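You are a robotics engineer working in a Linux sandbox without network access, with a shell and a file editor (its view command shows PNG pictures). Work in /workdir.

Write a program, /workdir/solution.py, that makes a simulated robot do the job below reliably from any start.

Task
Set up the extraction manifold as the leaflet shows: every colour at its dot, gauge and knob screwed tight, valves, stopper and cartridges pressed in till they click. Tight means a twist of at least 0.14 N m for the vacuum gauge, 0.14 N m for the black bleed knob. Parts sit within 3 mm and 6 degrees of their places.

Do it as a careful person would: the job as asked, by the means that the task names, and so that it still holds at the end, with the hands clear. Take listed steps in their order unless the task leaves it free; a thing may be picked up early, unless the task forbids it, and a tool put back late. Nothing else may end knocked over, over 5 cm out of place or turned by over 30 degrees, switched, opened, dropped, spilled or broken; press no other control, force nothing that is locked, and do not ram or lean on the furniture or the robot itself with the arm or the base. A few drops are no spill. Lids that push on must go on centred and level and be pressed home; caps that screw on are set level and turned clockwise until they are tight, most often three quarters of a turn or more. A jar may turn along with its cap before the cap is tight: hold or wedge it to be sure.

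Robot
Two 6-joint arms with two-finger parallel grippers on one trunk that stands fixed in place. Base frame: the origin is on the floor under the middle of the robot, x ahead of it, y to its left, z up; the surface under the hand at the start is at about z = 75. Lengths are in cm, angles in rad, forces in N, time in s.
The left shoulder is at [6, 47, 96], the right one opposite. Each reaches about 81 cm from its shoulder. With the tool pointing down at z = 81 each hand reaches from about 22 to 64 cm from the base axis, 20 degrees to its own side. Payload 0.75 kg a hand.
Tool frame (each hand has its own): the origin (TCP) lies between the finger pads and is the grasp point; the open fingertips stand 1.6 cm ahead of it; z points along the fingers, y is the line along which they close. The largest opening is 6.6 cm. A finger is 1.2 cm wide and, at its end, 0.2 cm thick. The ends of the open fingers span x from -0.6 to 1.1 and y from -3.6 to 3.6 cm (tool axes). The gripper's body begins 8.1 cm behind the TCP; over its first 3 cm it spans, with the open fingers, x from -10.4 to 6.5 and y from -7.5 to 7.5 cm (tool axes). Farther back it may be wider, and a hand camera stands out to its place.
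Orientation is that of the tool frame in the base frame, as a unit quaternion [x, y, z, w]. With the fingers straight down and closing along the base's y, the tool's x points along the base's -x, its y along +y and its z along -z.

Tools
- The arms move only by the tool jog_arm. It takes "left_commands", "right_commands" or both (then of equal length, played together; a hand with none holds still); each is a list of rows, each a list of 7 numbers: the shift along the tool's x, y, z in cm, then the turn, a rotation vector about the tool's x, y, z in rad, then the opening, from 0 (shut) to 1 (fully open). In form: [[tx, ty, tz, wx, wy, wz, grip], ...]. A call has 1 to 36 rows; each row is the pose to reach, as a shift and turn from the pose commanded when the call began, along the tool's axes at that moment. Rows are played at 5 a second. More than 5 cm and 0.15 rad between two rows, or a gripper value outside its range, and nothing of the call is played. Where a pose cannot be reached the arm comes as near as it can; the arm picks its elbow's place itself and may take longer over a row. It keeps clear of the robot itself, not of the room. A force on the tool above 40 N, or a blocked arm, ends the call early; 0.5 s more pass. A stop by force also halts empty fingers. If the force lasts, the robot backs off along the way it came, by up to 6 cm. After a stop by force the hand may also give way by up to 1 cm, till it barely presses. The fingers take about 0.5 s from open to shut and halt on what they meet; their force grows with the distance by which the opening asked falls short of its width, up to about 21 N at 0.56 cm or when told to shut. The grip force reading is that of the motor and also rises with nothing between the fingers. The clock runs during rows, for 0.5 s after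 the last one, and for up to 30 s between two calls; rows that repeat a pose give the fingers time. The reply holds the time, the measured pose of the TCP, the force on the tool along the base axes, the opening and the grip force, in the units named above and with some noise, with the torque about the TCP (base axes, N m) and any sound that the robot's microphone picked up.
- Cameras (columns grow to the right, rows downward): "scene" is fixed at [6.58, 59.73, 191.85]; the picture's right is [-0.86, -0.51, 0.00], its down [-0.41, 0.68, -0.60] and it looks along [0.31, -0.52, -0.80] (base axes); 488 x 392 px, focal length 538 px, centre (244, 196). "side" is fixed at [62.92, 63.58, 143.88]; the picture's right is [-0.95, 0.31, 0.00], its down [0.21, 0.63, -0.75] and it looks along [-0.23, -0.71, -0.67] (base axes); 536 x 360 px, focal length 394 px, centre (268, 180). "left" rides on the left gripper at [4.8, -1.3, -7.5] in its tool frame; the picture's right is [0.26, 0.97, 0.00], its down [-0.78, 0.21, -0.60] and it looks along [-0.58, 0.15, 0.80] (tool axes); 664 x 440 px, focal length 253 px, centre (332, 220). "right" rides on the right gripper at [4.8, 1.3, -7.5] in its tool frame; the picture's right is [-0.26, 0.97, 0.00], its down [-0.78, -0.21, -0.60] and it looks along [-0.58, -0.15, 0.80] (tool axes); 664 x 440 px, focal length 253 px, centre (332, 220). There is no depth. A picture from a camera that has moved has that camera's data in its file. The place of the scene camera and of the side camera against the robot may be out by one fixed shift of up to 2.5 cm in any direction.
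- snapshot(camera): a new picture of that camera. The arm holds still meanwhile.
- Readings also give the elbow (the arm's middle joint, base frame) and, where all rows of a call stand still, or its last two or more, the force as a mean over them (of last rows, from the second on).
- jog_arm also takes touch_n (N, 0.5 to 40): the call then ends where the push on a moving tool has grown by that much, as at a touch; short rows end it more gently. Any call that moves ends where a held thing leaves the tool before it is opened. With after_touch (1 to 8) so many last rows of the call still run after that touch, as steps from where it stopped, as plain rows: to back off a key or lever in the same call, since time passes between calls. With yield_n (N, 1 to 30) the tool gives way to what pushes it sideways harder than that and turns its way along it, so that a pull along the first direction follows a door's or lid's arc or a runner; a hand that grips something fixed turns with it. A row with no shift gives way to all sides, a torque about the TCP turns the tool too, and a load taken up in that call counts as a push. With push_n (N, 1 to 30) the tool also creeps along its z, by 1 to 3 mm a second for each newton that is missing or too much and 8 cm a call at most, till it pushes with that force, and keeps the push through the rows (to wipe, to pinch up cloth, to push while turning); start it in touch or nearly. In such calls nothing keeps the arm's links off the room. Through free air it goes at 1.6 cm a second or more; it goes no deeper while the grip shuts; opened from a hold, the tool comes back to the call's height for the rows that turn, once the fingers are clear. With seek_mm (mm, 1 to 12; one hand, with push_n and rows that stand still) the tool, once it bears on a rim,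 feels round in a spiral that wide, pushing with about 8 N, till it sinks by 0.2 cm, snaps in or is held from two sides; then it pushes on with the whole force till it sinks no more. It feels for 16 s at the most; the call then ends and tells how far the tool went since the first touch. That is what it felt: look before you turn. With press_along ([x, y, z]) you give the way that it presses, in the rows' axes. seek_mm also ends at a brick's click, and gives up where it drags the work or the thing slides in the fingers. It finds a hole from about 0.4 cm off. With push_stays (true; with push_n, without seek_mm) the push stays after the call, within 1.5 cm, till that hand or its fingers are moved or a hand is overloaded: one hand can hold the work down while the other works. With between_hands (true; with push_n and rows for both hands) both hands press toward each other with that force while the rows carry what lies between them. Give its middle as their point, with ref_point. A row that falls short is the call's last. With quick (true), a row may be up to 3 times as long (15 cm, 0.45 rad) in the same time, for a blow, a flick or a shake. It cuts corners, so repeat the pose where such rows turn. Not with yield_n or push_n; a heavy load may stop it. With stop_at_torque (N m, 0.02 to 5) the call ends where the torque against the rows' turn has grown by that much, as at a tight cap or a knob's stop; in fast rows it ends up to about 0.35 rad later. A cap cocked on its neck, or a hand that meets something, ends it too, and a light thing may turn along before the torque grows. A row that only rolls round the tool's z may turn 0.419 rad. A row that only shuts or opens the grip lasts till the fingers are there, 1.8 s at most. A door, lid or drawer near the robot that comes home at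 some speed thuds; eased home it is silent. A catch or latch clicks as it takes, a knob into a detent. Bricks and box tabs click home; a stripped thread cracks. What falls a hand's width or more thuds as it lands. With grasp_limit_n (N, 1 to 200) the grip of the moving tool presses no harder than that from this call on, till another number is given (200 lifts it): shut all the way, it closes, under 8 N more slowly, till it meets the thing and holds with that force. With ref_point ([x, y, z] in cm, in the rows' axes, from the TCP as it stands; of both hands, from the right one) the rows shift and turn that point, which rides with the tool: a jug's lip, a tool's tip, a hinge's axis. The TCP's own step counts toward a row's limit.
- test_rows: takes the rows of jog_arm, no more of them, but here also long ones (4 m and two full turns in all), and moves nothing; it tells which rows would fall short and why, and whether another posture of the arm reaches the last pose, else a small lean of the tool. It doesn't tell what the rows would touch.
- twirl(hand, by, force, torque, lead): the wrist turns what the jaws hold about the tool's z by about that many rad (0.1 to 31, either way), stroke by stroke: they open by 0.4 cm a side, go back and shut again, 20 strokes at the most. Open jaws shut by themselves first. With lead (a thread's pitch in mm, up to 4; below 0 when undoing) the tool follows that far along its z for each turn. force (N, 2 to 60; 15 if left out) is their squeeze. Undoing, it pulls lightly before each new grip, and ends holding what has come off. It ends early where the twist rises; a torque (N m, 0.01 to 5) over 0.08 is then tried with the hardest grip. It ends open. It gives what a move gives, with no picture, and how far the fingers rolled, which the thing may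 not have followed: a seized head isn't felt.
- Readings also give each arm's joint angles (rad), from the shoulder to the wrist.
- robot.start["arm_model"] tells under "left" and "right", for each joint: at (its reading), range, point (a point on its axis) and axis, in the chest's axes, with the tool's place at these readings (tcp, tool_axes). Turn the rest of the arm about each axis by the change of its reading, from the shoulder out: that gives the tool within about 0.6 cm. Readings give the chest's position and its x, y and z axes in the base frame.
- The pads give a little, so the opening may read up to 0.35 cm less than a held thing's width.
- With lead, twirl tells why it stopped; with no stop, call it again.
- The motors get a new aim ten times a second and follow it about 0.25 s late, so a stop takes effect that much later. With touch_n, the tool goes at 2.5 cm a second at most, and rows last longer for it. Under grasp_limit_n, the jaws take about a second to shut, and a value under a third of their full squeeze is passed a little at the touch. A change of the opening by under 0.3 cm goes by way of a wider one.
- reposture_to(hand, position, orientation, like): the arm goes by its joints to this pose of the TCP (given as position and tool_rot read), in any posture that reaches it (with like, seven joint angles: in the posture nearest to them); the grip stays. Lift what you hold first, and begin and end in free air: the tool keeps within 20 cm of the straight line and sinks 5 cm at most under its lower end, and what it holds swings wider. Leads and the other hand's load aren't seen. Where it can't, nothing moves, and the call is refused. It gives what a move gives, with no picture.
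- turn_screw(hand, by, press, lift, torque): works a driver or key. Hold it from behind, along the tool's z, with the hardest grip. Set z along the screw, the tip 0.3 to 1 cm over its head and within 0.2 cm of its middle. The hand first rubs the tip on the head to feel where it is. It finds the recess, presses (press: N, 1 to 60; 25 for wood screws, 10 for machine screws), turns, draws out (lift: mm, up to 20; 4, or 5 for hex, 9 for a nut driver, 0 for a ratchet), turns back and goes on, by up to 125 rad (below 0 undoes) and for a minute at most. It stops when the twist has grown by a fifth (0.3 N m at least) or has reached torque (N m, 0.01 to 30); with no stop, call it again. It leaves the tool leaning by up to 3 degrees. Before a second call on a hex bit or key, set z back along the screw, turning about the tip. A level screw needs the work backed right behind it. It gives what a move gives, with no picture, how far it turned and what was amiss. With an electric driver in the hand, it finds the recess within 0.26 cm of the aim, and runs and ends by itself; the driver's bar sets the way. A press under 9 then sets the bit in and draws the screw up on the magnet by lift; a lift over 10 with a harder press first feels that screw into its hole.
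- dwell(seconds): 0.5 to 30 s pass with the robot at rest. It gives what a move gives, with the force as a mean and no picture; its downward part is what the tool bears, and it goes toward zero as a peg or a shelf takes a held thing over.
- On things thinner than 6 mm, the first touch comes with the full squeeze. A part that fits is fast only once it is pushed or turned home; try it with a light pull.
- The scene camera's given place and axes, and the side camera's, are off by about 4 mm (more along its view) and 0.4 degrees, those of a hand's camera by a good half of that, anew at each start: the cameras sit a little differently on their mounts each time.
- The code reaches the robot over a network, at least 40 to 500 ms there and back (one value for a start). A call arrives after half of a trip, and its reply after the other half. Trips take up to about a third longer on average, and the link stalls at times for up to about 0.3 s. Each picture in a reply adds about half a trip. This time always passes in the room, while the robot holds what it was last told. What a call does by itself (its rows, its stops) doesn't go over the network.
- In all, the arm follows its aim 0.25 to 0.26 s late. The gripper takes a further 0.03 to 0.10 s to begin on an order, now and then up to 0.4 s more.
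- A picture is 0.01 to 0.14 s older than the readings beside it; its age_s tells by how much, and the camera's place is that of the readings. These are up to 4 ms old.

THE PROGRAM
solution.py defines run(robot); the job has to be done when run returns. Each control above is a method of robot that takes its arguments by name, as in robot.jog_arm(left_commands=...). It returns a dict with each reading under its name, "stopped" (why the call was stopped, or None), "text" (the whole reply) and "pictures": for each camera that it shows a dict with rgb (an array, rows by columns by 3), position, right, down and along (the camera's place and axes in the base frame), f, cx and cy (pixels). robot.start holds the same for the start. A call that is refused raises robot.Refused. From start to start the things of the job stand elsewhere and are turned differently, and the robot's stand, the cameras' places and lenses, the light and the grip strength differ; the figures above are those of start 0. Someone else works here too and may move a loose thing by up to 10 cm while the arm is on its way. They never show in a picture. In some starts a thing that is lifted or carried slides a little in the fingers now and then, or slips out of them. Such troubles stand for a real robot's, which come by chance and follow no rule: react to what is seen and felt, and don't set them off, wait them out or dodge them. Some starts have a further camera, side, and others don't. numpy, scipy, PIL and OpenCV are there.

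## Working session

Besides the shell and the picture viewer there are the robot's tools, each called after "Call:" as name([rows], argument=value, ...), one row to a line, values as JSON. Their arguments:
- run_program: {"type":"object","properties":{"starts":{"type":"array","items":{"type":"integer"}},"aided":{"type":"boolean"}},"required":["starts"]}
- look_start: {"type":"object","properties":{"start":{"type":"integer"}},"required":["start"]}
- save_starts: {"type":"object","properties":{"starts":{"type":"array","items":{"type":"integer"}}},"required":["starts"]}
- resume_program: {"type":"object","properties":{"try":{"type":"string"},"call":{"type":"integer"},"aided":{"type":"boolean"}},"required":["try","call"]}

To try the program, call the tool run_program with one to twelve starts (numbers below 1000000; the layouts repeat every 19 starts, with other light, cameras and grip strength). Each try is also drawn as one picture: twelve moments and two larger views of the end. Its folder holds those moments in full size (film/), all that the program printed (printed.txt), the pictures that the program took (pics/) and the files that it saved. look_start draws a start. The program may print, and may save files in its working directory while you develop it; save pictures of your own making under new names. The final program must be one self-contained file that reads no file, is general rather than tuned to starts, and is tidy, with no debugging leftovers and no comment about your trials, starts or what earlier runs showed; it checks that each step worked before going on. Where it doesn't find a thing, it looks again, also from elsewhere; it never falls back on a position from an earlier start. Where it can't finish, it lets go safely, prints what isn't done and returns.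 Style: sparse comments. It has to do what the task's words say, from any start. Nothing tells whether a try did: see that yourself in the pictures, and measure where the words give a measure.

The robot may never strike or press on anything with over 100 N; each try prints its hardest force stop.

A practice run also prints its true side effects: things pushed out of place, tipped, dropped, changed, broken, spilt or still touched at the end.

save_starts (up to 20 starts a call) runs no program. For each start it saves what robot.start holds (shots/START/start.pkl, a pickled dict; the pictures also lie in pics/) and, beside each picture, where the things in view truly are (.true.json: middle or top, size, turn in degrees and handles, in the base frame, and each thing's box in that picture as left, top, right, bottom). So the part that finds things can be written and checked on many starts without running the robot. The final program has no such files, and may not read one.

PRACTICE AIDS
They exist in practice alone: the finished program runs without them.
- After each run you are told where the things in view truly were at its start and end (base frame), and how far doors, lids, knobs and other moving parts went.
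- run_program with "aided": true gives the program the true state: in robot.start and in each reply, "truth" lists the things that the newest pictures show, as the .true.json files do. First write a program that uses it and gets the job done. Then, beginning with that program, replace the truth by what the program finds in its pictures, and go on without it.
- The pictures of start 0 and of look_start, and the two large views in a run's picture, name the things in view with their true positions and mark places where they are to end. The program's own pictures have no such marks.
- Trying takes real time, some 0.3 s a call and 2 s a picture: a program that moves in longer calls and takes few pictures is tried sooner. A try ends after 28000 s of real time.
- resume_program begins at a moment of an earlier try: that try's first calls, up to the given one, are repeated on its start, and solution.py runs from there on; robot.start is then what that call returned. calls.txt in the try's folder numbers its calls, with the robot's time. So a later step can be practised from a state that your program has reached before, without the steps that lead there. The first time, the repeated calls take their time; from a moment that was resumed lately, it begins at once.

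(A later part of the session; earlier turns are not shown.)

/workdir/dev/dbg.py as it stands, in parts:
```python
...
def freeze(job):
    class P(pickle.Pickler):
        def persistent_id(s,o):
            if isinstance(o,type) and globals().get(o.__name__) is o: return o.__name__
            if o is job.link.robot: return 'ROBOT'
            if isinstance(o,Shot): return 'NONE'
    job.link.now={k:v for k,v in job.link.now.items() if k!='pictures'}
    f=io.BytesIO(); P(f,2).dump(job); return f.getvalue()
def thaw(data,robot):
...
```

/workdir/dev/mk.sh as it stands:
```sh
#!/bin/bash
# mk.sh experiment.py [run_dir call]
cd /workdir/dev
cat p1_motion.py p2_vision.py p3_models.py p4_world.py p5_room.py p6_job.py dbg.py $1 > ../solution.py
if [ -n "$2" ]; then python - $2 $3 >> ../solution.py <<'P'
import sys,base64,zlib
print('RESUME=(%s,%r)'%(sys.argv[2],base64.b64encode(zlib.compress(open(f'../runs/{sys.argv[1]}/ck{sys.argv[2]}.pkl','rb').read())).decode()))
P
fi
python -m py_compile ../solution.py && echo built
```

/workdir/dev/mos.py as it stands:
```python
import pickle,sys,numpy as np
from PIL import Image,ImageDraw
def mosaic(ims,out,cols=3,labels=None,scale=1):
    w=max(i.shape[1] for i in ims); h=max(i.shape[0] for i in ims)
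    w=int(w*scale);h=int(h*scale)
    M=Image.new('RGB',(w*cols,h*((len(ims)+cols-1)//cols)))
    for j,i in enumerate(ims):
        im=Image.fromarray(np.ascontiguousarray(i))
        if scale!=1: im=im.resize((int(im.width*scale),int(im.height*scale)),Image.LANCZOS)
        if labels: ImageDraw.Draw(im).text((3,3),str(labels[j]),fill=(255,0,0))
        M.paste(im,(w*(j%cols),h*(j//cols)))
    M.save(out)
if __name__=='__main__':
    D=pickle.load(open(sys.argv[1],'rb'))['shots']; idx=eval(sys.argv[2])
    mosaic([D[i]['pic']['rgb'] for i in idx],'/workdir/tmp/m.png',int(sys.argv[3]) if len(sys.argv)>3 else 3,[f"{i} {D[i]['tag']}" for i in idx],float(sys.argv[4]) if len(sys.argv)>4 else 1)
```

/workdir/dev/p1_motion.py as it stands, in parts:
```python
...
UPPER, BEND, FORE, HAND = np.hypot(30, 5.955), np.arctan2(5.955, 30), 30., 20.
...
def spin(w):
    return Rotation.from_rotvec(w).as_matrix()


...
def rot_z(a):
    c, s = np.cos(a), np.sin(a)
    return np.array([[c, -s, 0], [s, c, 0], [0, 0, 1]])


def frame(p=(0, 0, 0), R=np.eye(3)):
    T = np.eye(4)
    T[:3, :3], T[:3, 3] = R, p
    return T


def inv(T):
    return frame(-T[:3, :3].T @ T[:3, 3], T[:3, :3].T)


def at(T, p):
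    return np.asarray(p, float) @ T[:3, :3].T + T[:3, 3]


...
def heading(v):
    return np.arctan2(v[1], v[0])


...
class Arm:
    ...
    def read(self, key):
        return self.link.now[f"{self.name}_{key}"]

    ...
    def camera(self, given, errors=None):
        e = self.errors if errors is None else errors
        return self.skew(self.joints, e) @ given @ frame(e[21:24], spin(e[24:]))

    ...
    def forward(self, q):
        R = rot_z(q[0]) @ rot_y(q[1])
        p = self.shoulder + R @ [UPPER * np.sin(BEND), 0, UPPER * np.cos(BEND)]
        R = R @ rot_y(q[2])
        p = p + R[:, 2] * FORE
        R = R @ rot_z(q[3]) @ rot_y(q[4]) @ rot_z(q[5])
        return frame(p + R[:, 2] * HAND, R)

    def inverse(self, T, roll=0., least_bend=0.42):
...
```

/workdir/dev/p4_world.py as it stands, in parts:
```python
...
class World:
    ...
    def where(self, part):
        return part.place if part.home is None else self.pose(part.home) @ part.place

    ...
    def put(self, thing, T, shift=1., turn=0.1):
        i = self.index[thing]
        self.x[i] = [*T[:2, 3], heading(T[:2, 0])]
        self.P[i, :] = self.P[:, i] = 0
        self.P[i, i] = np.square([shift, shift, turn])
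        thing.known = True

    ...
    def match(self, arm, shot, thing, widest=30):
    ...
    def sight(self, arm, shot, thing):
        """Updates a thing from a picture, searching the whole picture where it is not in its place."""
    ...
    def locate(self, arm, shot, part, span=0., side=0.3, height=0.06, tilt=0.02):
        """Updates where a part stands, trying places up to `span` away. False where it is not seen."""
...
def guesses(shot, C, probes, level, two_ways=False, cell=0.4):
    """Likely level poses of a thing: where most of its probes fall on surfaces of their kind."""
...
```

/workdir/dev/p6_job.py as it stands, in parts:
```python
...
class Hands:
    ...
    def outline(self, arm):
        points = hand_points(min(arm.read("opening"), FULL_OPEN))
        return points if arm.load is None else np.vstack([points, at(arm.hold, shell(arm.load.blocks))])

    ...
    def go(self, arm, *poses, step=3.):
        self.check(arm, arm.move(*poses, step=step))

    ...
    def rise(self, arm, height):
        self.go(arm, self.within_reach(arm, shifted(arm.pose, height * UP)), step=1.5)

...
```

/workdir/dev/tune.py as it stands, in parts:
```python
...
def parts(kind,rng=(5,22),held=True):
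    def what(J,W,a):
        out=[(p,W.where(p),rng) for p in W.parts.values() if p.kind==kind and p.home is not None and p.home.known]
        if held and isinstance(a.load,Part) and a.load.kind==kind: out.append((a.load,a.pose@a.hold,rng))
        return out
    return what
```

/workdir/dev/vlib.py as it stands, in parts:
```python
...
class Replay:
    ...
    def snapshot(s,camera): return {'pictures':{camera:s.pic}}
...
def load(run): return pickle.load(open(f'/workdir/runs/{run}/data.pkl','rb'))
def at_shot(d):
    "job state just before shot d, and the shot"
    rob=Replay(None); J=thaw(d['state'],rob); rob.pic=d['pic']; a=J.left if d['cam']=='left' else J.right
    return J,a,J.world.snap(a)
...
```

View /workdir/tmp/m.png

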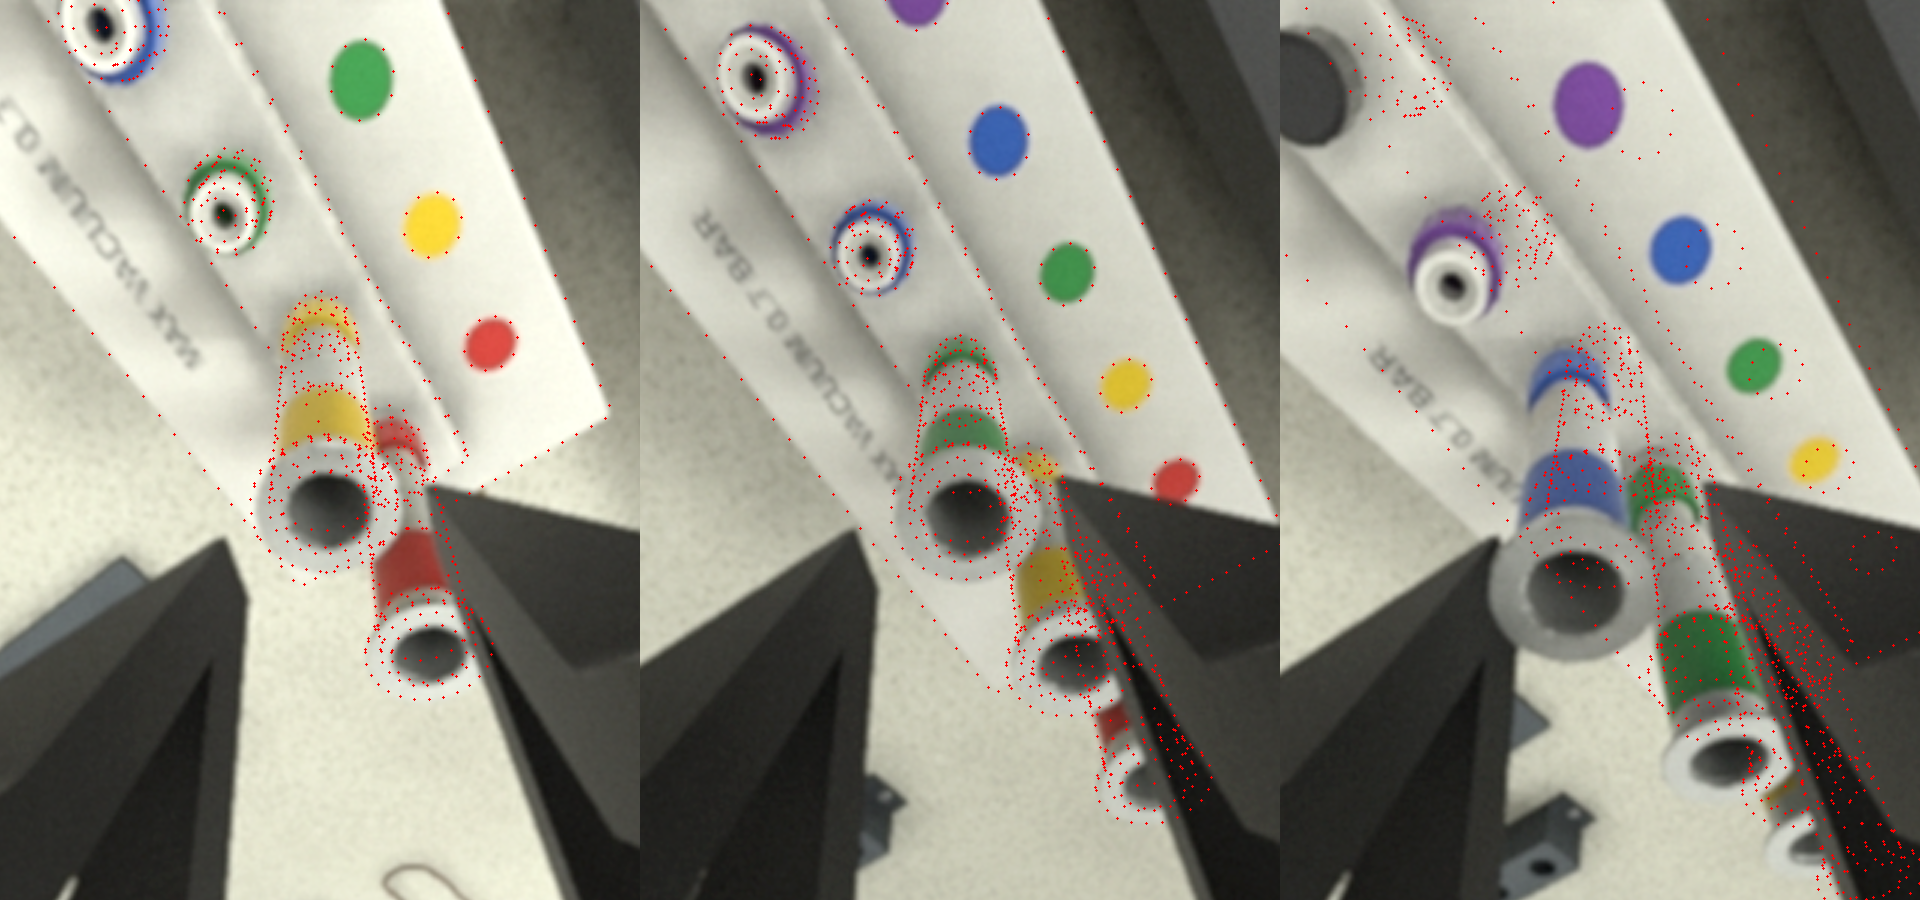

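```bash
cd /workdir/dev; python - <<'E'
import pickle,numpy as np
L=pickle.load(open('../runs/038_start154/data.pkl','rb'))['log']
for k in (792,793,794,795,796,797): print(k,L[k-1]['o'])
rows=L[796]['o']['right_commands']
open('../solution.py','w').write(f'''
import pickle
def run(robot):
    P=[]
    def snap(tag): P.append(dict(pic=robot.snapshot(camera="right")["pictures"]["right"],tag=tag))
    snap("opened")
    r=robot.jog_arm(right_commands={rows!r})
    print(r["right_position"],r["right_force"])
    snap("risen")
    r=robot.jog_arm(right_commands=[[0,0,0,0,0,0,0.7]])
    print(r["right_position"],r["right_force"],r["text"][-200:])
    snap("wider")
    pickle.dump(dict(shots=P),open("data.pkl","wb"))
''')
E
head -3 ../runs/038_start154/calls.txt | cut -c1-200; sed -n 794,799p ../runs/038_start154/calls.txt | cut -c1-200
```

```text
792 {'right_commands': [[0.013161782933030608, 0.008163366016805895, 0.1821291766152484, -5.876198470131277e-05, -0.000648326146782177, -0.00025940168795696416, 0.0], [0.02860410191590468, 0.023034386353650405, 0.5233931154449323, -2.9181510152869e-05, 0.0019756705896284204, -0.0006551663512521367, 0.0], [0.08537430694348203, 0.21342835728369636, 0.691555596276018, -0.00011577725240491381, 0.0031434319284426118, -0.004676290259778285, 0.0], [0.03790900849635115, 0.20449736115696027, 0.9645094953227016, 0.0009895460540485302, 0.0033368312583280033, -0.005157280197623296, 0.0]]}
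793 {'right_commands': [[0.0991152275813647, 0.05649142699544285, 0.4216048117069562, -0.001822591533768744, 0.008243392939818277, 7.405404496650427e-06, 0.0], [0.20229635702242632, 0.11278534546874752, 0.8417785604197547, -0.0036405334320813968, 0.01648788329865099, 4.278036057443851e-05, 0.0], [0.20229635702242632, 0.11278534546874752, 0.8417785604197547, -0.0036405334320813963, 0.016487883298650988, 4.278036057443834e-05, 0.0]]}
794 {'right_commands': [[-0.2710785506140443, -0.08154449260952745, -1.3058115265761359, 0.001054335169608412, -0.030665682144895543, 0.0009247245939597796, 0.0]]}
795 {'right_commands': [[0.0, 0.0, 0.0, 0.0, 0.0, 0.0, 0.0]]}
796 {'right_commands': [[0, 0, 0, 0, 0, 0, 0.4060606060606061]], 'grasp_limit_n': 200}
797 {'right_commands': [[-0.1792502269248839, -0.13545654344897784, -3.258905684094202, -0.0006386244717112217, -0.033978004200622254, 0.0036018692739785397, 0.4060606060606061], [-0.15248557398356866, -0.19425832388498065, -4.59158597405613, -0.0005032317158133509, -0.03393966616811568, 0.005344610173817931, 0.4060606060606061], [-0.1347759159244859, -0.24724108632568687, -5.823548148159546, -0.00037944013961481205, -0.03185468115182591, 0.007058750977990812, 0.4060606060606061]]}
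1 2.2 s reposture_to
2 3.6 s reposture_to
3 6.6 s jog_arm
794 1112.4 s jog_arm
795 1113.2 s jog_arm
796 1114.2 s jog_arm
797 1115.6 s jog_arm
798 1115.6 s snapshot
799 1118.2 s jog_arm
```

Call:
resume_program(try="038_start154", call=796)

```text
start 154: the program ran to its end; ended at 1117 s after 5 calls; force stops 0; side effects: spe cartridge blue is still touched; picture: runs/039_start154/film.png
truly, at the start (base frame, cm): glass vacuum chamber middle [41.8, -18.2, 80.5], turned -111.0 degrees; white tube rack middle [66.6, -23.7, 79.3], turned -91.0 degrees; manifold lid middle [63.0, 1.3, 76.7], turned -94.0 degrees; red banded collection tube middle [60.8, 18.5, 79.8], turned -90.0 degrees; yellow banded collection tube middle [49.4, 18.5, 79.8], turned -90.0 degrees; green banded collection tube middle [64.6, 18.5, 79.8], turned -90.0 degrees; blue banded collection tube middle [53.2, 18.5, 79.8], turned -90.0 degrees; purple banded collection tube middle [57.0, 18.5, 79.8], turned -90.0 degrees; red flow valve middle [51.8, -43.0, 77.4], turned -90.0 degrees; red banded sorbent cartridge middle [65.1, -50.5, 78.8], turned -90.0 degrees; yellow flow valve middle [63.2, -43.0, 77.4], turned -90.0 degrees; yellow banded sorbent cartridge middle [57.5, -50.5, 78.8], turned -90.0 degrees; green flow valve middle [48.0, -43.0, 77.4], turned -90.0 degrees; green banded sorbent cartridge middle [53.7, -50.5, 78.8], turned -90.0 degrees; blue flow valve middle [67.0, -43.0, 77.4], turned -90.0 degrees; blue banded sorbent cartridge middle [61.3, -50.5, 78.8], turned -90.0 degrees
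truly, at the end (base frame, cm): glass vacuum chamber middle [26.8, -2.1, 80.5], turned -95.0 degrees; white tube rack middle [26.7, -1.7, 80.3], turned -95.0 degrees; manifold lid middle [27.4, -2.7, 88.8], turned -91.0 degrees; red banded collection tube middle [27.3, 6.3, 80.8], turned -154.0 degrees; yellow banded collection tube middle [27.0, 3.0, 80.8], turned -146.0 degrees; green banded collection tube middle [26.8, -0.3, 80.8], turned -148.0 degrees; blue banded collection tube middle [26.5, -3.2, 80.8], turned -138.0 degrees; purple banded collection tube middle [26.2, -6.4, 80.8], turned -131.0 degrees; red flow valve middle [27.6, 5.6, 90.2], turned -24.0 degrees; red banded sorbent cartridge middle [27.6, 6.2, 94.4], turned -14.0 degrees; yellow flow valve middle [27.5, 2.5, 90.7], turned -24.0 degrees; yellow banded sorbent cartridge middle [27.6, 3.1, 94.8], turned 11.0 degrees; green flow valve middle [27.5, -0.7, 91.1], turned -26.0 degrees; green banded sorbent cartridge middle [27.6, -0.1, 95.3], turned 10.0 degrees; blue flow valve middle [27.5, -4.0, 91.6], turned -26.0 degrees; blue banded sorbent cartridge middle [27.6, -3.9, 95.8], turned -6.0 degrees
[26.78, -2.84, 99.39] [4.4, 9.4, -2.3]
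[26.67, -2.77, 99.63] [-0.6, -0.7, -9.1] right_elbow: [13.59, -29.99, 120.2]
right joints allow a turn about the tool's z of: [2.967, -2.967]
chest position: [-0.0, 0.01, 95.99]
chest axes: [[1.0, 0.0, 0.0], [0.0, 1.0, 0.0], [0.0, 0.0, 1.0]]
```

```bash
cd /workdir/dev; python mos.py ../runs/039_start154/data.pkl "[0,1,2]" 3 1
```

```text
(no output)
```

View /workdir/tmp/m.png

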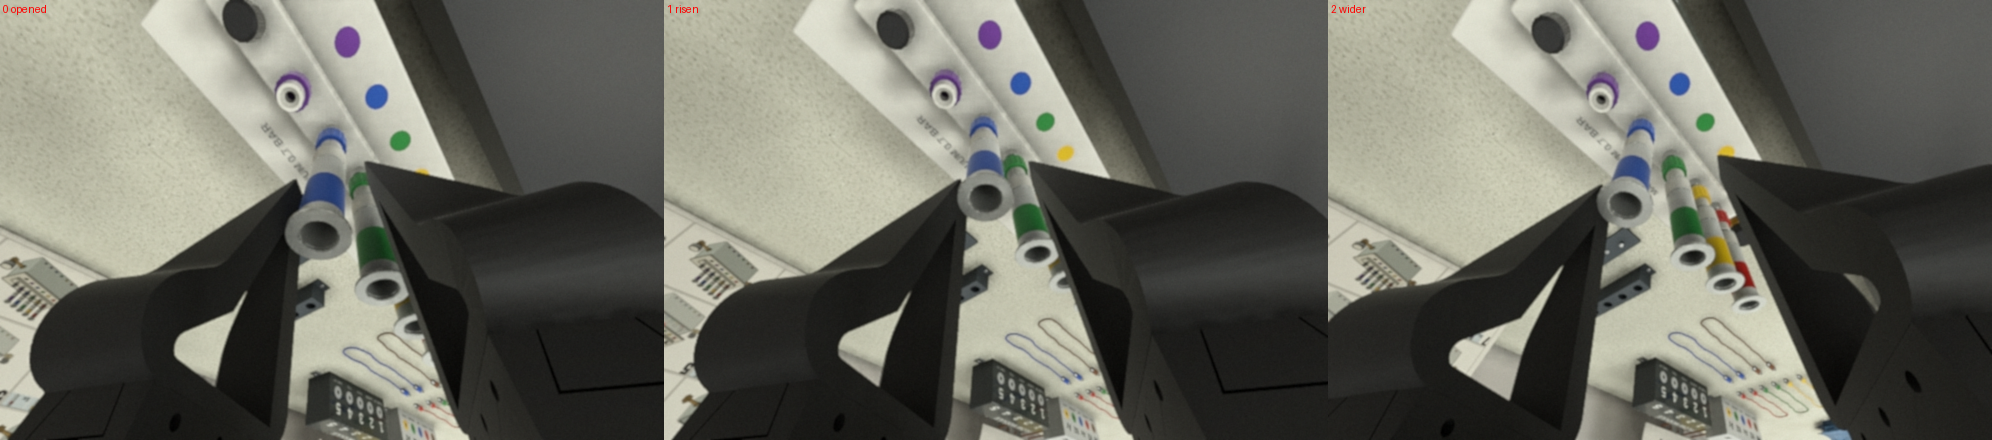

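```bash
cd /workdir/dev; cat > t36.py <<'E'
from vlib import *
R=load('038_start154'); D=R['shots']; L=R['log']
J=thaw(D[204]['state'],Replay(None)); a=J.right
row=np.array(L[796]['o']['right_commands'][-1])
T=a.forward(a.command)@inv(frame(row[:3],spin(row[3:6])))
a.command=a.inverse(T,a.command[5],BEND); a.way=np.zeros(6)
J.link.now=L[795]['r']
open('/workdir/runs/038_start154/ck796.pkl','wb').write(freeze(J))
print(a.command-a.joints)
E
python t36.py
cat > e12.py <<'E'


def show(J,tag):
    a=J.right; W=J.world; part=W.parts['blue cartridge']
    J.shot=W.snap(a); SHOTS[-1]['tag']=tag
    keep=part.place
    ok=W.locate(a,J.shot,part,0,0.3,0.25,0.1)
    print(tag,ok,at(inv(a.pose)@W.where(part),[0,0,6.64]),'off',at(part.place,[0,0,6.64])-at(keep,[0,0,6.64]),a.read('opening'),a.read('force'))
    part.place=keep

@guarded
def run(J):
    a=J.right
    show(J,'opened')
    T=a.pose
    for d in (0.7,1.4,2.1,2.8):
        J.go(a,T@frame([d,0,0]),step=0.7); show(J,f'x {d}')
    J.rise(a,4); show(J,'risen')
E
./mk.sh e12.py 038_start154 796
```

```text
[-0.   -0.01 -0.    0.   -0.01  0.  ]
built
```

Call:
resume_program(try="038_start154", call=796)

```text
start 154: the program ran to its end; ended at 1120 s after 11 calls; force stops 0; side effects: none; picture: runs/040_start154/film.png
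truly, at the start (base frame, cm): glass vacuum chamber middle [41.8, -18.2, 80.5], turned -111.0 degrees; white tube rack middle [66.6, -23.7, 79.3], turned -91.0 degrees; manifold lid middle [63.0, 1.3, 76.7], turned -94.0 degrees; red banded collection tube middle [60.8, 18.5, 79.8], turned -90.0 degrees; yellow banded collection tube middle [49.4, 18.5, 79.8], turned -90.0 degrees; green banded collection tube middle [64.6, 18.5, 79.8], turned -90.0 degrees; blue banded collection tube middle [53.2, 18.5, 79.8], turned -90.0 degrees; purple banded collection tube middle [57.0, 18.5, 79.8], turned -90.0 degrees; red flow valve middle [51.8, -43.0, 77.4], turned -90.0 degrees; red banded sorbent cartridge middle [65.1, -50.5, 78.8], turned -90.0 degrees; yellow flow valve middle [63.2, -43.0, 77.4], turned -90.0 degrees; yellow banded sorbent cartridge middle [57.5, -50.5, 78.8], turned -90.0 degrees; green flow valve middle [48.0, -43.0, 77.4], turned -90.0 degrees; green banded sorbent cartridge middle [53.7, -50.5, 78.8], turned -90.0 degrees; blue flow valve middle [67.0, -43.0, 77.4], turned -90.0 degrees; blue banded sorbent cartridge middle [61.3, -50.5, 78.8], turned -90.0 degrees
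truly, at the end (base frame, cm): glass vacuum chamber middle [26.8, -2.1, 80.5], turned -95.0 degrees; white tube rack middle [26.7, -1.7, 80.3], turned -95.0 degrees; manifold lid middle [26.9, -1.8, 87.0], turned -95.0 degrees; red flow valve middle [27.6, 6.2, 89.6], turned -28.0 degrees; red banded sorbent cartridge middle [27.5, 6.2, 93.9], turned -18.0 degrees; yellow flow valve middle [27.3, 3.0, 89.6], turned -29.0 degrees; yellow banded sorbent cartridge middle [27.2, 3.0, 93.8], turned 7.0 degrees; green flow valve middle [27.0, -0.2, 89.6], turned -30.0 degrees; green banded sorbent cartridge middle [27.0, -0.1, 93.8], turned 7.0 degrees; blue flow valve middle [26.8, -3.4, 89.6], turned -29.0 degrees; blue banded sorbent cartridge middle [27.0, -3.5, 93.8], turned -8.0 degrees; purple flow valve middle [26.5, -6.6, 89.6], turned -32.0 degrees; purple banded sorbent cartridge middle [49.9, -50.5, 78.8], turned -90.0 degrees; black port stopper middle [26.2, -9.8, 89.3], turned -34.0 degrees; vacuum gauge middle [25.4, -18.2, 83.8], turned -63.0 degrees; black bleed knob middle [28.1, 13.9, 83.5], turned -37.0 degrees
opened True [ 0.2  -0.47 -1.46] off [0.11 0.47 0.05] 2.72 [-3.9, -9.5, -1.6]
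x 0.7 True [-0.31 -0.44 -1.38] off [0.16 0.44 0.08] 2.72 [5.9, 15.7, 2.2]
x 1.4 True [-1.07 -0.46 -1.3 ] off [0.11 0.48 0.01] 2.72 [6.8, 15.7, 2.8]
x 2.1 True [-1.87 -0.45 -1.17] off [ 0.06  0.49 -0.05] 2.72 [6.7, 14.7, 2.6]
x 2.8 True [-2.69 -0.52 -1.36] off [0.13 0.45 0.09] 2.72 [7.1, 14.4, 1.2]
risen True [-2.83 -0.57  2.99] off [ 0.06  0.53 -0.04] 2.72 [-0.3, -1.3, -6.4]
```

```bash
cd /workdir/dev; python mos.py ../runs/040_start154/data.pkl "range(6)" 3 1
```

```text
(no output)
```

View /workdir/tmp/m.png

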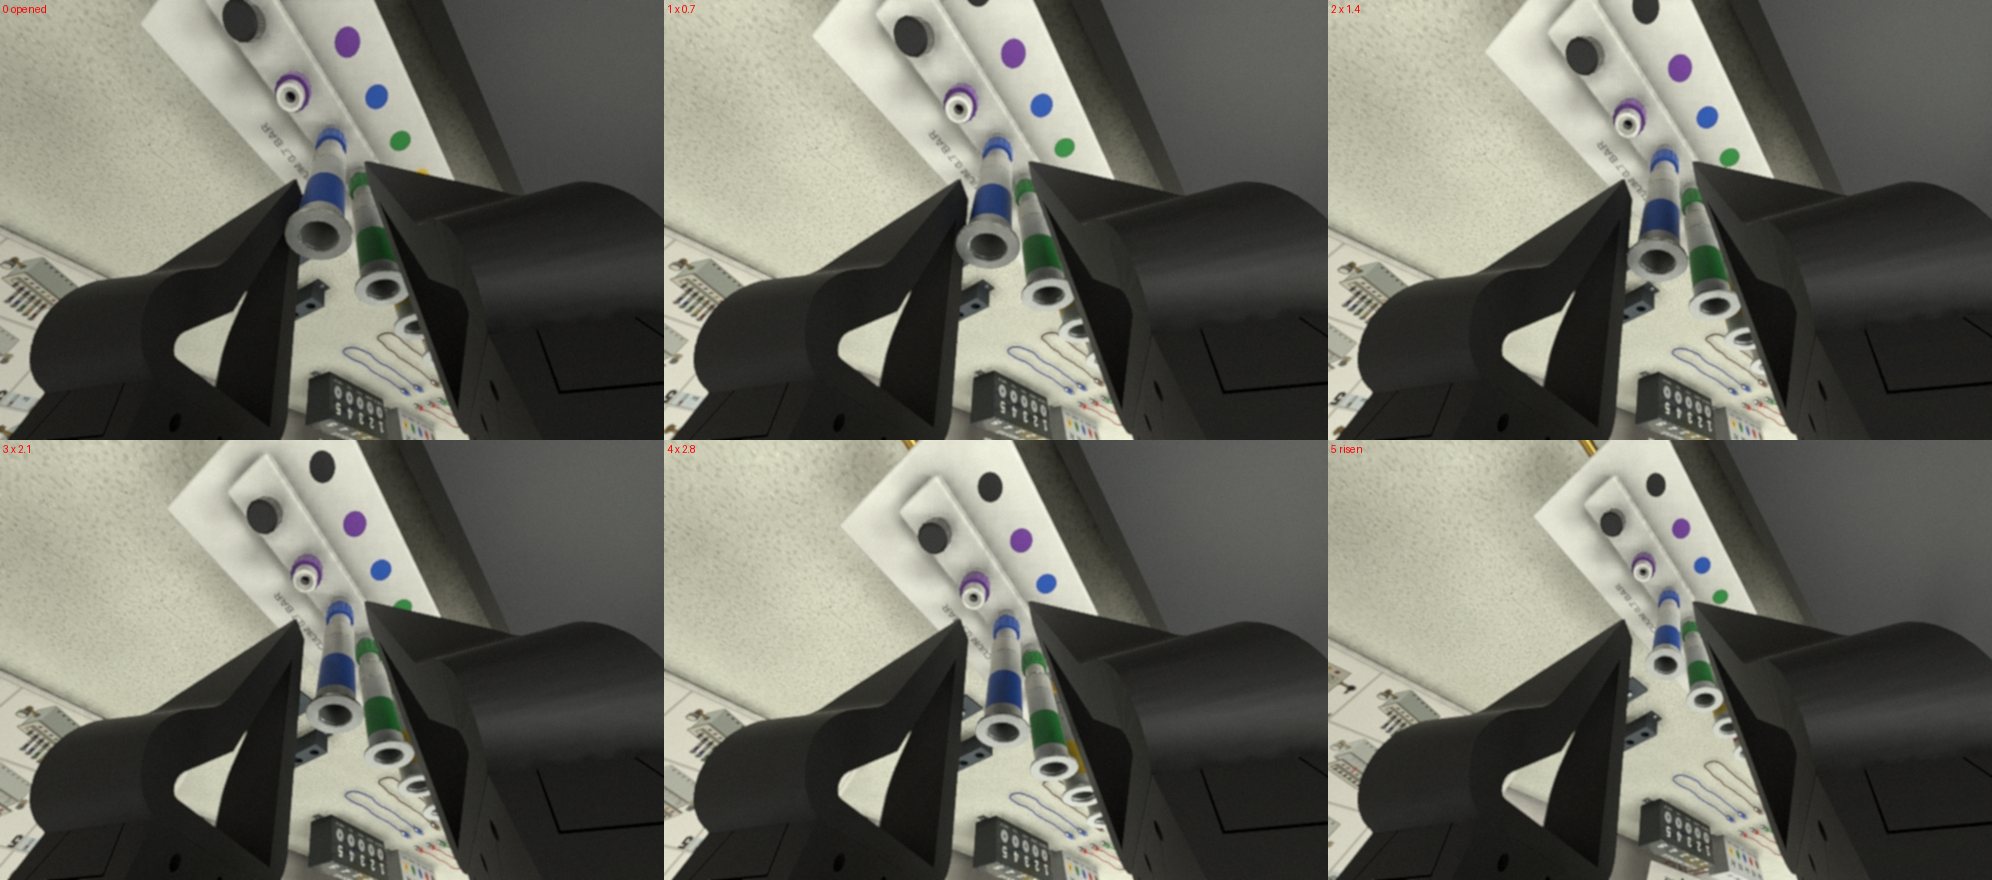

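```bash
cd /workdir/dev; cat t31.py; awk -F'[/ ]' '$1<=112' ../runs/038_start154/notes.txt | cut -c1-200 | head -70; python mos.py ../runs/038_start154/data.pkl "range(4,16)" 4 0.72
```

```text
from vlib import *
import sys,glob
corners=np.array([[x,y,0] for x in (-9,9) for y in (-4,4)])
for d in sorted(glob.glob('/workdir/runs/03[245]*')):
    run=d.split('/')[-1]; D=load(run)['shots']
    idx=[int(l.split()[0].split('/')[1])-1 for l in open(d+'/notes.txt') if ' seat lid' in l]
    for i in idx:
        J,a,shot=at_shot(D[i]); W=J.world; ok=W.sight(a,shot,W.chamber); lid=W.lid; lid.tilt=np.eye(4)
        T=W.pose(lid)
        F=[Fit(shot,a.camera(shot.T),lid.solids,T@h,SEAT_SPREAD,at(T,[0,0,2]),W.scenery(lid)) for h in [np.eye(4)]+ON_THE_RIM]
        print(run[:3],run[-3:],i,int(ok),' '.join(f'{f.share:.2f}/{f.count:3.0f}/{(at(f.T,corners)[:,2]-W.bench-lid.level).max():.2f}' for f in F),F.index(best_fit(F)), round(max(f.count*f.share for f in F[1:])/(F[0].count*F[0].share),2))
0/0 ## 0 finding the things
4/1 look left ['lid+', 'rac-', 'val-', 'car-', 'tub+', 'sta+', 'cha-'] [63.39  2.16 -1.59] [56.54 19.23  0.05]
6/2 look left ['lid+', 'rac-', 'val-', 'car-', 'tub+', 'sta+', 'cha-'] [63.68  1.16 -1.64] [57.37 18.46  0.02]
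8/3 look left ['lid+', 'rac-', 'val-', 'car-', 'tub+', 'sta+', 'cha-'] [63.5   1.2  -1.64] [57.36 18.52  0.01]
10/4 look left ['lid+', 'rac-', 'val+', 'car-', 'tub+', 'sta+', 'cha+'] [63.34  1.27 -1.64] [ 58.22 -43.35  -3.13]
13/5 look right ['lid-', 'rac-', 'val+', 'car-', 'tub-', 'sta-', 'cha-'] [ 57.38 -43.67  -3.14]
16/6 look right ['lid+', 'rac-', 'val+', 'car+', 'tub+', 'sta-', 'cha+'] [63.11  1.21 -1.64] [ 57.67 -43.24  -3.14]
18/7 look right ['lid-', 'rac-', 'val+', 'car+', 'tub-', 'sta+', 'cha+'] [ 57.51 -43.22  -3.14] [ 57.53 -50.79   3.14]
20/8 look right ['lid+', 'rac-', 'val+', 'car-', 'tub+', 'sta+', 'cha+'] [62.99  1.32 -1.65] [ 57.47 -43.22  -3.14]
22/9 look right ['rac-']
24/10 look right ['rac-']
26/11 look right ['rac-']
28/12 look right ['rac-']
31/13 look left ['rac-']
33/14 look left ['rac-']
35/15 look left ['rac-']
37/16 look left ['rac-']
37/16 TROUBLE finding the things the rack is not to be seen 
41/17 look left ['lid+', 'rac-', 'val-', 'car-', 'tub+', 'sta+', 'cha-'] [62.97  1.21 -1.65] [56.98 18.6   0.  ]
43/18 look left ['lid+', 'rac-', 'val+', 'car+', 'tub+', 'sta+', 'cha+'] [63.    1.11 -1.65] [ 57.47 -43.29  -3.14]
45/19 look left ['lid+', 'rac-', 'val-', 'car-', 'tub+', 'sta+', 'cha+'] [62.97  1.15 -1.65] [57.   18.53 -0.  ]
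47/20 look left ['lid+', 'rac-', 'val+', 'car+', 'tub+', 'sta+', 'cha+'] [62.94  1.16 -1.65] [ 57.47 -43.3   -3.14]
50/21 look right ['lid-', 'rac-', 'val+', 'car+', 'tub-', 'sta-', 'cha-'] [ 57.48 -43.28  -3.14] [ 57.51 -50.86   3.14]
53/22 look right ['lid+', 'rac-', 'val+', 'car+', 'tub+', 'sta-', 'cha+'] [63.01  1.17 -1.65] [ 57.45 -43.28  -3.14]
55/23 look right ['lid-', 'rac-', 'val+', 'car+', 'tub-', 'sta+', 'cha+'] [ 57.45 -43.27  -3.14] [ 57.48 -50.85   3.14]
57/24 look right ['lid+', 'rac-', 'val+', 'car-', 'tub+', 'sta+', 'cha+'] [63.01  1.31 -1.66] [ 57.47 -43.26  -3.14]
59/25 look right ['rac-']
61/26 look right ['rac-']
63/27 look right ['rac-']
65/28 look right ['rac-']
68/29 look left ['rac-']
70/30 look left ['rac-']
72/31 look left ['rac-']
74/32 look left ['rac-']
74/32 TROUBLE finding the things the rack is not to be seen 
78/33 look left ['lid+', 'rac-', 'val-', 'car-', 'tub+', 'sta+', 'cha-'] [62.97  1.18 -1.65] [57.02 18.57 -0.  ]
80/34 look left ['lid+', 'rac-', 'val+', 'car+', 'tub+', 'sta+', 'cha+'] [63.02  1.14 -1.65] [ 57.47 -43.28  -3.14]
82/35 look left ['lid+', 'rac-', 'val-', 'car-', 'tub+', 'sta+', 'cha+'] [62.98  1.19 -1.65] [57.02 18.56 -0.  ]
84/36 look left ['lid+', 'rac-', 'val+', 'car+', 'tub+', 'sta+', 'cha+'] [62.93  1.23 -1.65] [ 57.47 -43.28  -3.14]
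87/37 look right ['lid-', 'rac+', 'val+', 'car+', 'tub-', 'sta-', 'cha-'] [ 66.65 -23.76  -1.58] [ 57.5  -43.26  -3.14]
90/38 look right ['lid+', 'rac+', 'val+', 'car+', 'tub+', 'sta-', 'cha+'] [63.    1.26 -1.65] [ 66.73 -23.87  -1.59]
92/39 look right ['lid-', 'rac+', 'val+', 'car+', 'tub-', 'sta+', 'cha+'] [ 66.63 -23.82  -1.58] [ 57.48 -43.24  -3.14]
94/40 look right ['lid+', 'rac+', 'val+', 'car-', 'tub+', 'sta+', 'cha+'] [63.    1.35 -1.65] [ 66.61 -23.78  -1.58]
96/41 look right ['val-', 'car+', 'tub-', 'sta-'] [ 57.57 -50.76   3.14]
98/42 look right ['val+', 'car+', 'tub-', 'sta-'] [ 57.54 -43.18  -3.14] [ 57.58 -50.75   3.14]
100/43 look right ['val+', 'car+', 'tub-', 'sta-'] [ 57.54 -43.18  -3.14] [ 57.58 -50.74   3.14]
102/44 look right ['val+', 'car-', 'tub+', 'sta+'] [ 57.54 -43.17  -3.14] [57.04 18.68 -0.  ]
102/44 mount [-0.17 -0.15 -0.17] [0.05 0.12 0.13]
105/45 look left ['val-', 'car-', 'tub+', 'sta+'] [57.01 18.72  0.  ] [49.49 10.67  0.  ]
107/46 look left ['val+', 'car+', 'tub+', 'sta+'] [ 57.54 -43.15  -3.14] [ 57.58 -50.71   3.14]
109/47 look left ['val-', 'car-', 'tub+', 'sta+'] [57.01 18.7   0.  ] [49.5  10.66  0.  ]
111/48 look left ['val-', 'car-', 'tub+', 'sta+'] [56.98 18.72  0.  ] [49.47 10.68  0.  ]
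111/48 mount [ 0.02 -0.21 -0.24] [0.05 0.11 0.12]
111/48 == checkpoint 111 finding the things t=207.2
111/48 ## 1 finding the knob
```

View /workdir/tmp/m.png

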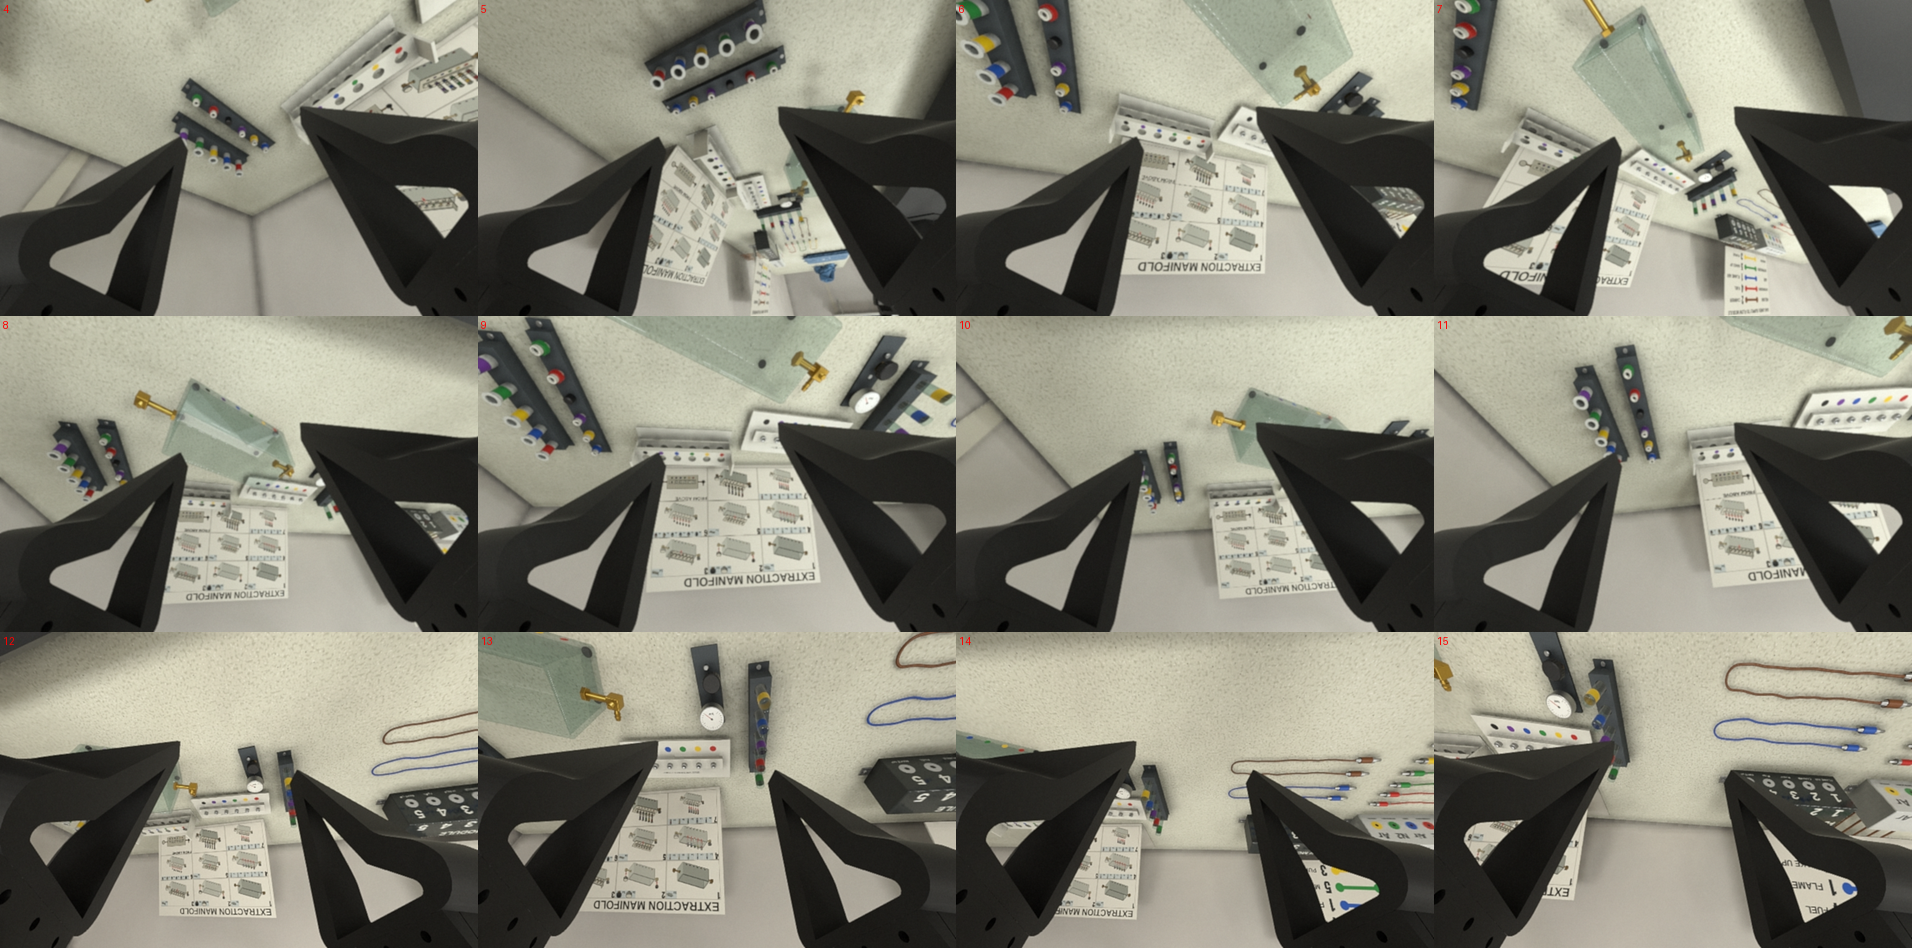

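```bash
cd /workdir/dev; cat > t37.py <<'E'
from vlib import *
import sys
D=load(sys.argv[1])['shots']
for i in eval(sys.argv[2]):
    J,a,shot=at_shot(D[i]); W=J.world; th=W.rack
    for t in W.things:
        if t.known and t is not th: W.sight(a,shot,t)
    keep=(W.x.copy(),W.P.copy())
    G=guesses(shot,a.camera(shot.T),th.probes,W.bench)
    print(i,'cam',a.camera(shot.T)[:3,3],'bench',round(W.bench,2),len(G))
    for T in G+[frame([66.6,-23.7,W.bench],rot_z(-1.59))]:
        W.put(th,T,0.6,0.04); fit=W.match(a,shot,th,12)
        if fit.count:
            marks=fit.good[np.array([s.mark for s in th.solids])[fit.outline.owner]]
            print('   ',T[:2,3],round(heading(T[:2,0]),2),'share %.2f count %.0f marks %.0f/%d'%(fit.share,fit.count,marks.sum(),len(marks)))
E
python t37.py 038_start154 "[4,5,6,7,9,20,22,36,37,38,39]"; grep -c "TROUBLE finding" ../runs/0[23]*/notes.txt | grep -v ":0"; for d in ../runs/03[2458]*; do echo -n "$(basename $d) "; grep "checkpoint.*finding the things" $d/notes.txt | cut -d' ' -f1; done | tr '\n' ';'
```

```text
4 cam [ 41.09 -26.19 108.96] bench 74.71 1
    [ 66.8 -24. ] -1.57 share 0.44 count 39 marks 23/32
    [ 66.6 -23.7] -1.59 share 0.48 count 42 marks 24/32
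5 cam [ 52.6  -60.07 108.82] bench 74.6 0
    [ 66.6 -23.7] -1.59 share 0.69 count 77 marks 38/48
6 cam [ 40.43 -28.35 108.87] bench 74.7 0
    [ 66.6 -23.7] -1.59 share 0.57 count 66 marks 38/48
7 cam [ 27.93 -28.54 109.08] bench 74.74 0
    [ 66.6 -23.7] -1.59 share 0.57 count 35 marks 18/24
9 cam [ 38.43 -20.67 109.24] bench 74.77 0
    [ 66.6 -23.7] -1.59 share 0.69 count 63 marks 33/40
20 cam [ 40.83 -25.56 109.04] bench 74.69 1
    [ 66.8 -23.6] -1.57 share 0.48 count 51 marks 31/40
    [ 66.6 -23.7] -1.59 share 0.48 count 50 marks 30/40
22 cam [ 40.74 -28.74 109.25] bench 74.73 1
    [ 66.8 -24. ] -1.57 share 0.57 count 68 marks 32/48
    [ 66.6 -23.7] -1.59 share 0.56 count 67 marks 29/48
36 cam [ 41.09 -25.51 109.13] bench 74.7 1
    [ 66.8 -24. ] -1.57 share 0.46 count 51 marks 30/40
    [ 66.6 -23.7] -1.59 share 0.48 count 53 marks 32/40
37 cam [ 52.42 -59.72 109.02] bench 74.72 0
    [ 66.6 -23.7] -1.59 share 0.67 count 74 marks 38/48
38 cam [ 40.6  -28.66 109.13] bench 74.76 0
    [ 66.6 -23.7] -1.59 share 0.61 count 74 marks 34/48
39 cam [ 27.98 -28.33 109.24] bench 74.75 0
    [ 66.6 -23.7] -1.59 share 0.60 count 42 marks 21/29
../runs/038_start154/notes.txt:2
032_start132 034_start132 035_start137 37/16;035_start138 38/16;035_start139 37/16;035_start140 37/16;035_start141 37/16;035_start142 37/16;035_start143 37/16;035_start144 37/16;035_start145 37/16;035_start146 37/16;035_start147 37/16;035_start148 38/16;038_start149 37/16;038_start150 37/16;038_start151 37/16;038_start152 37/16;038_start153 37/16;038_start154 111/48;038_start155 37/16;038_start156 37/16;038_start157 38/16;038_start158 37/16;038_start159 37/16;038_start160 37/16;
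```

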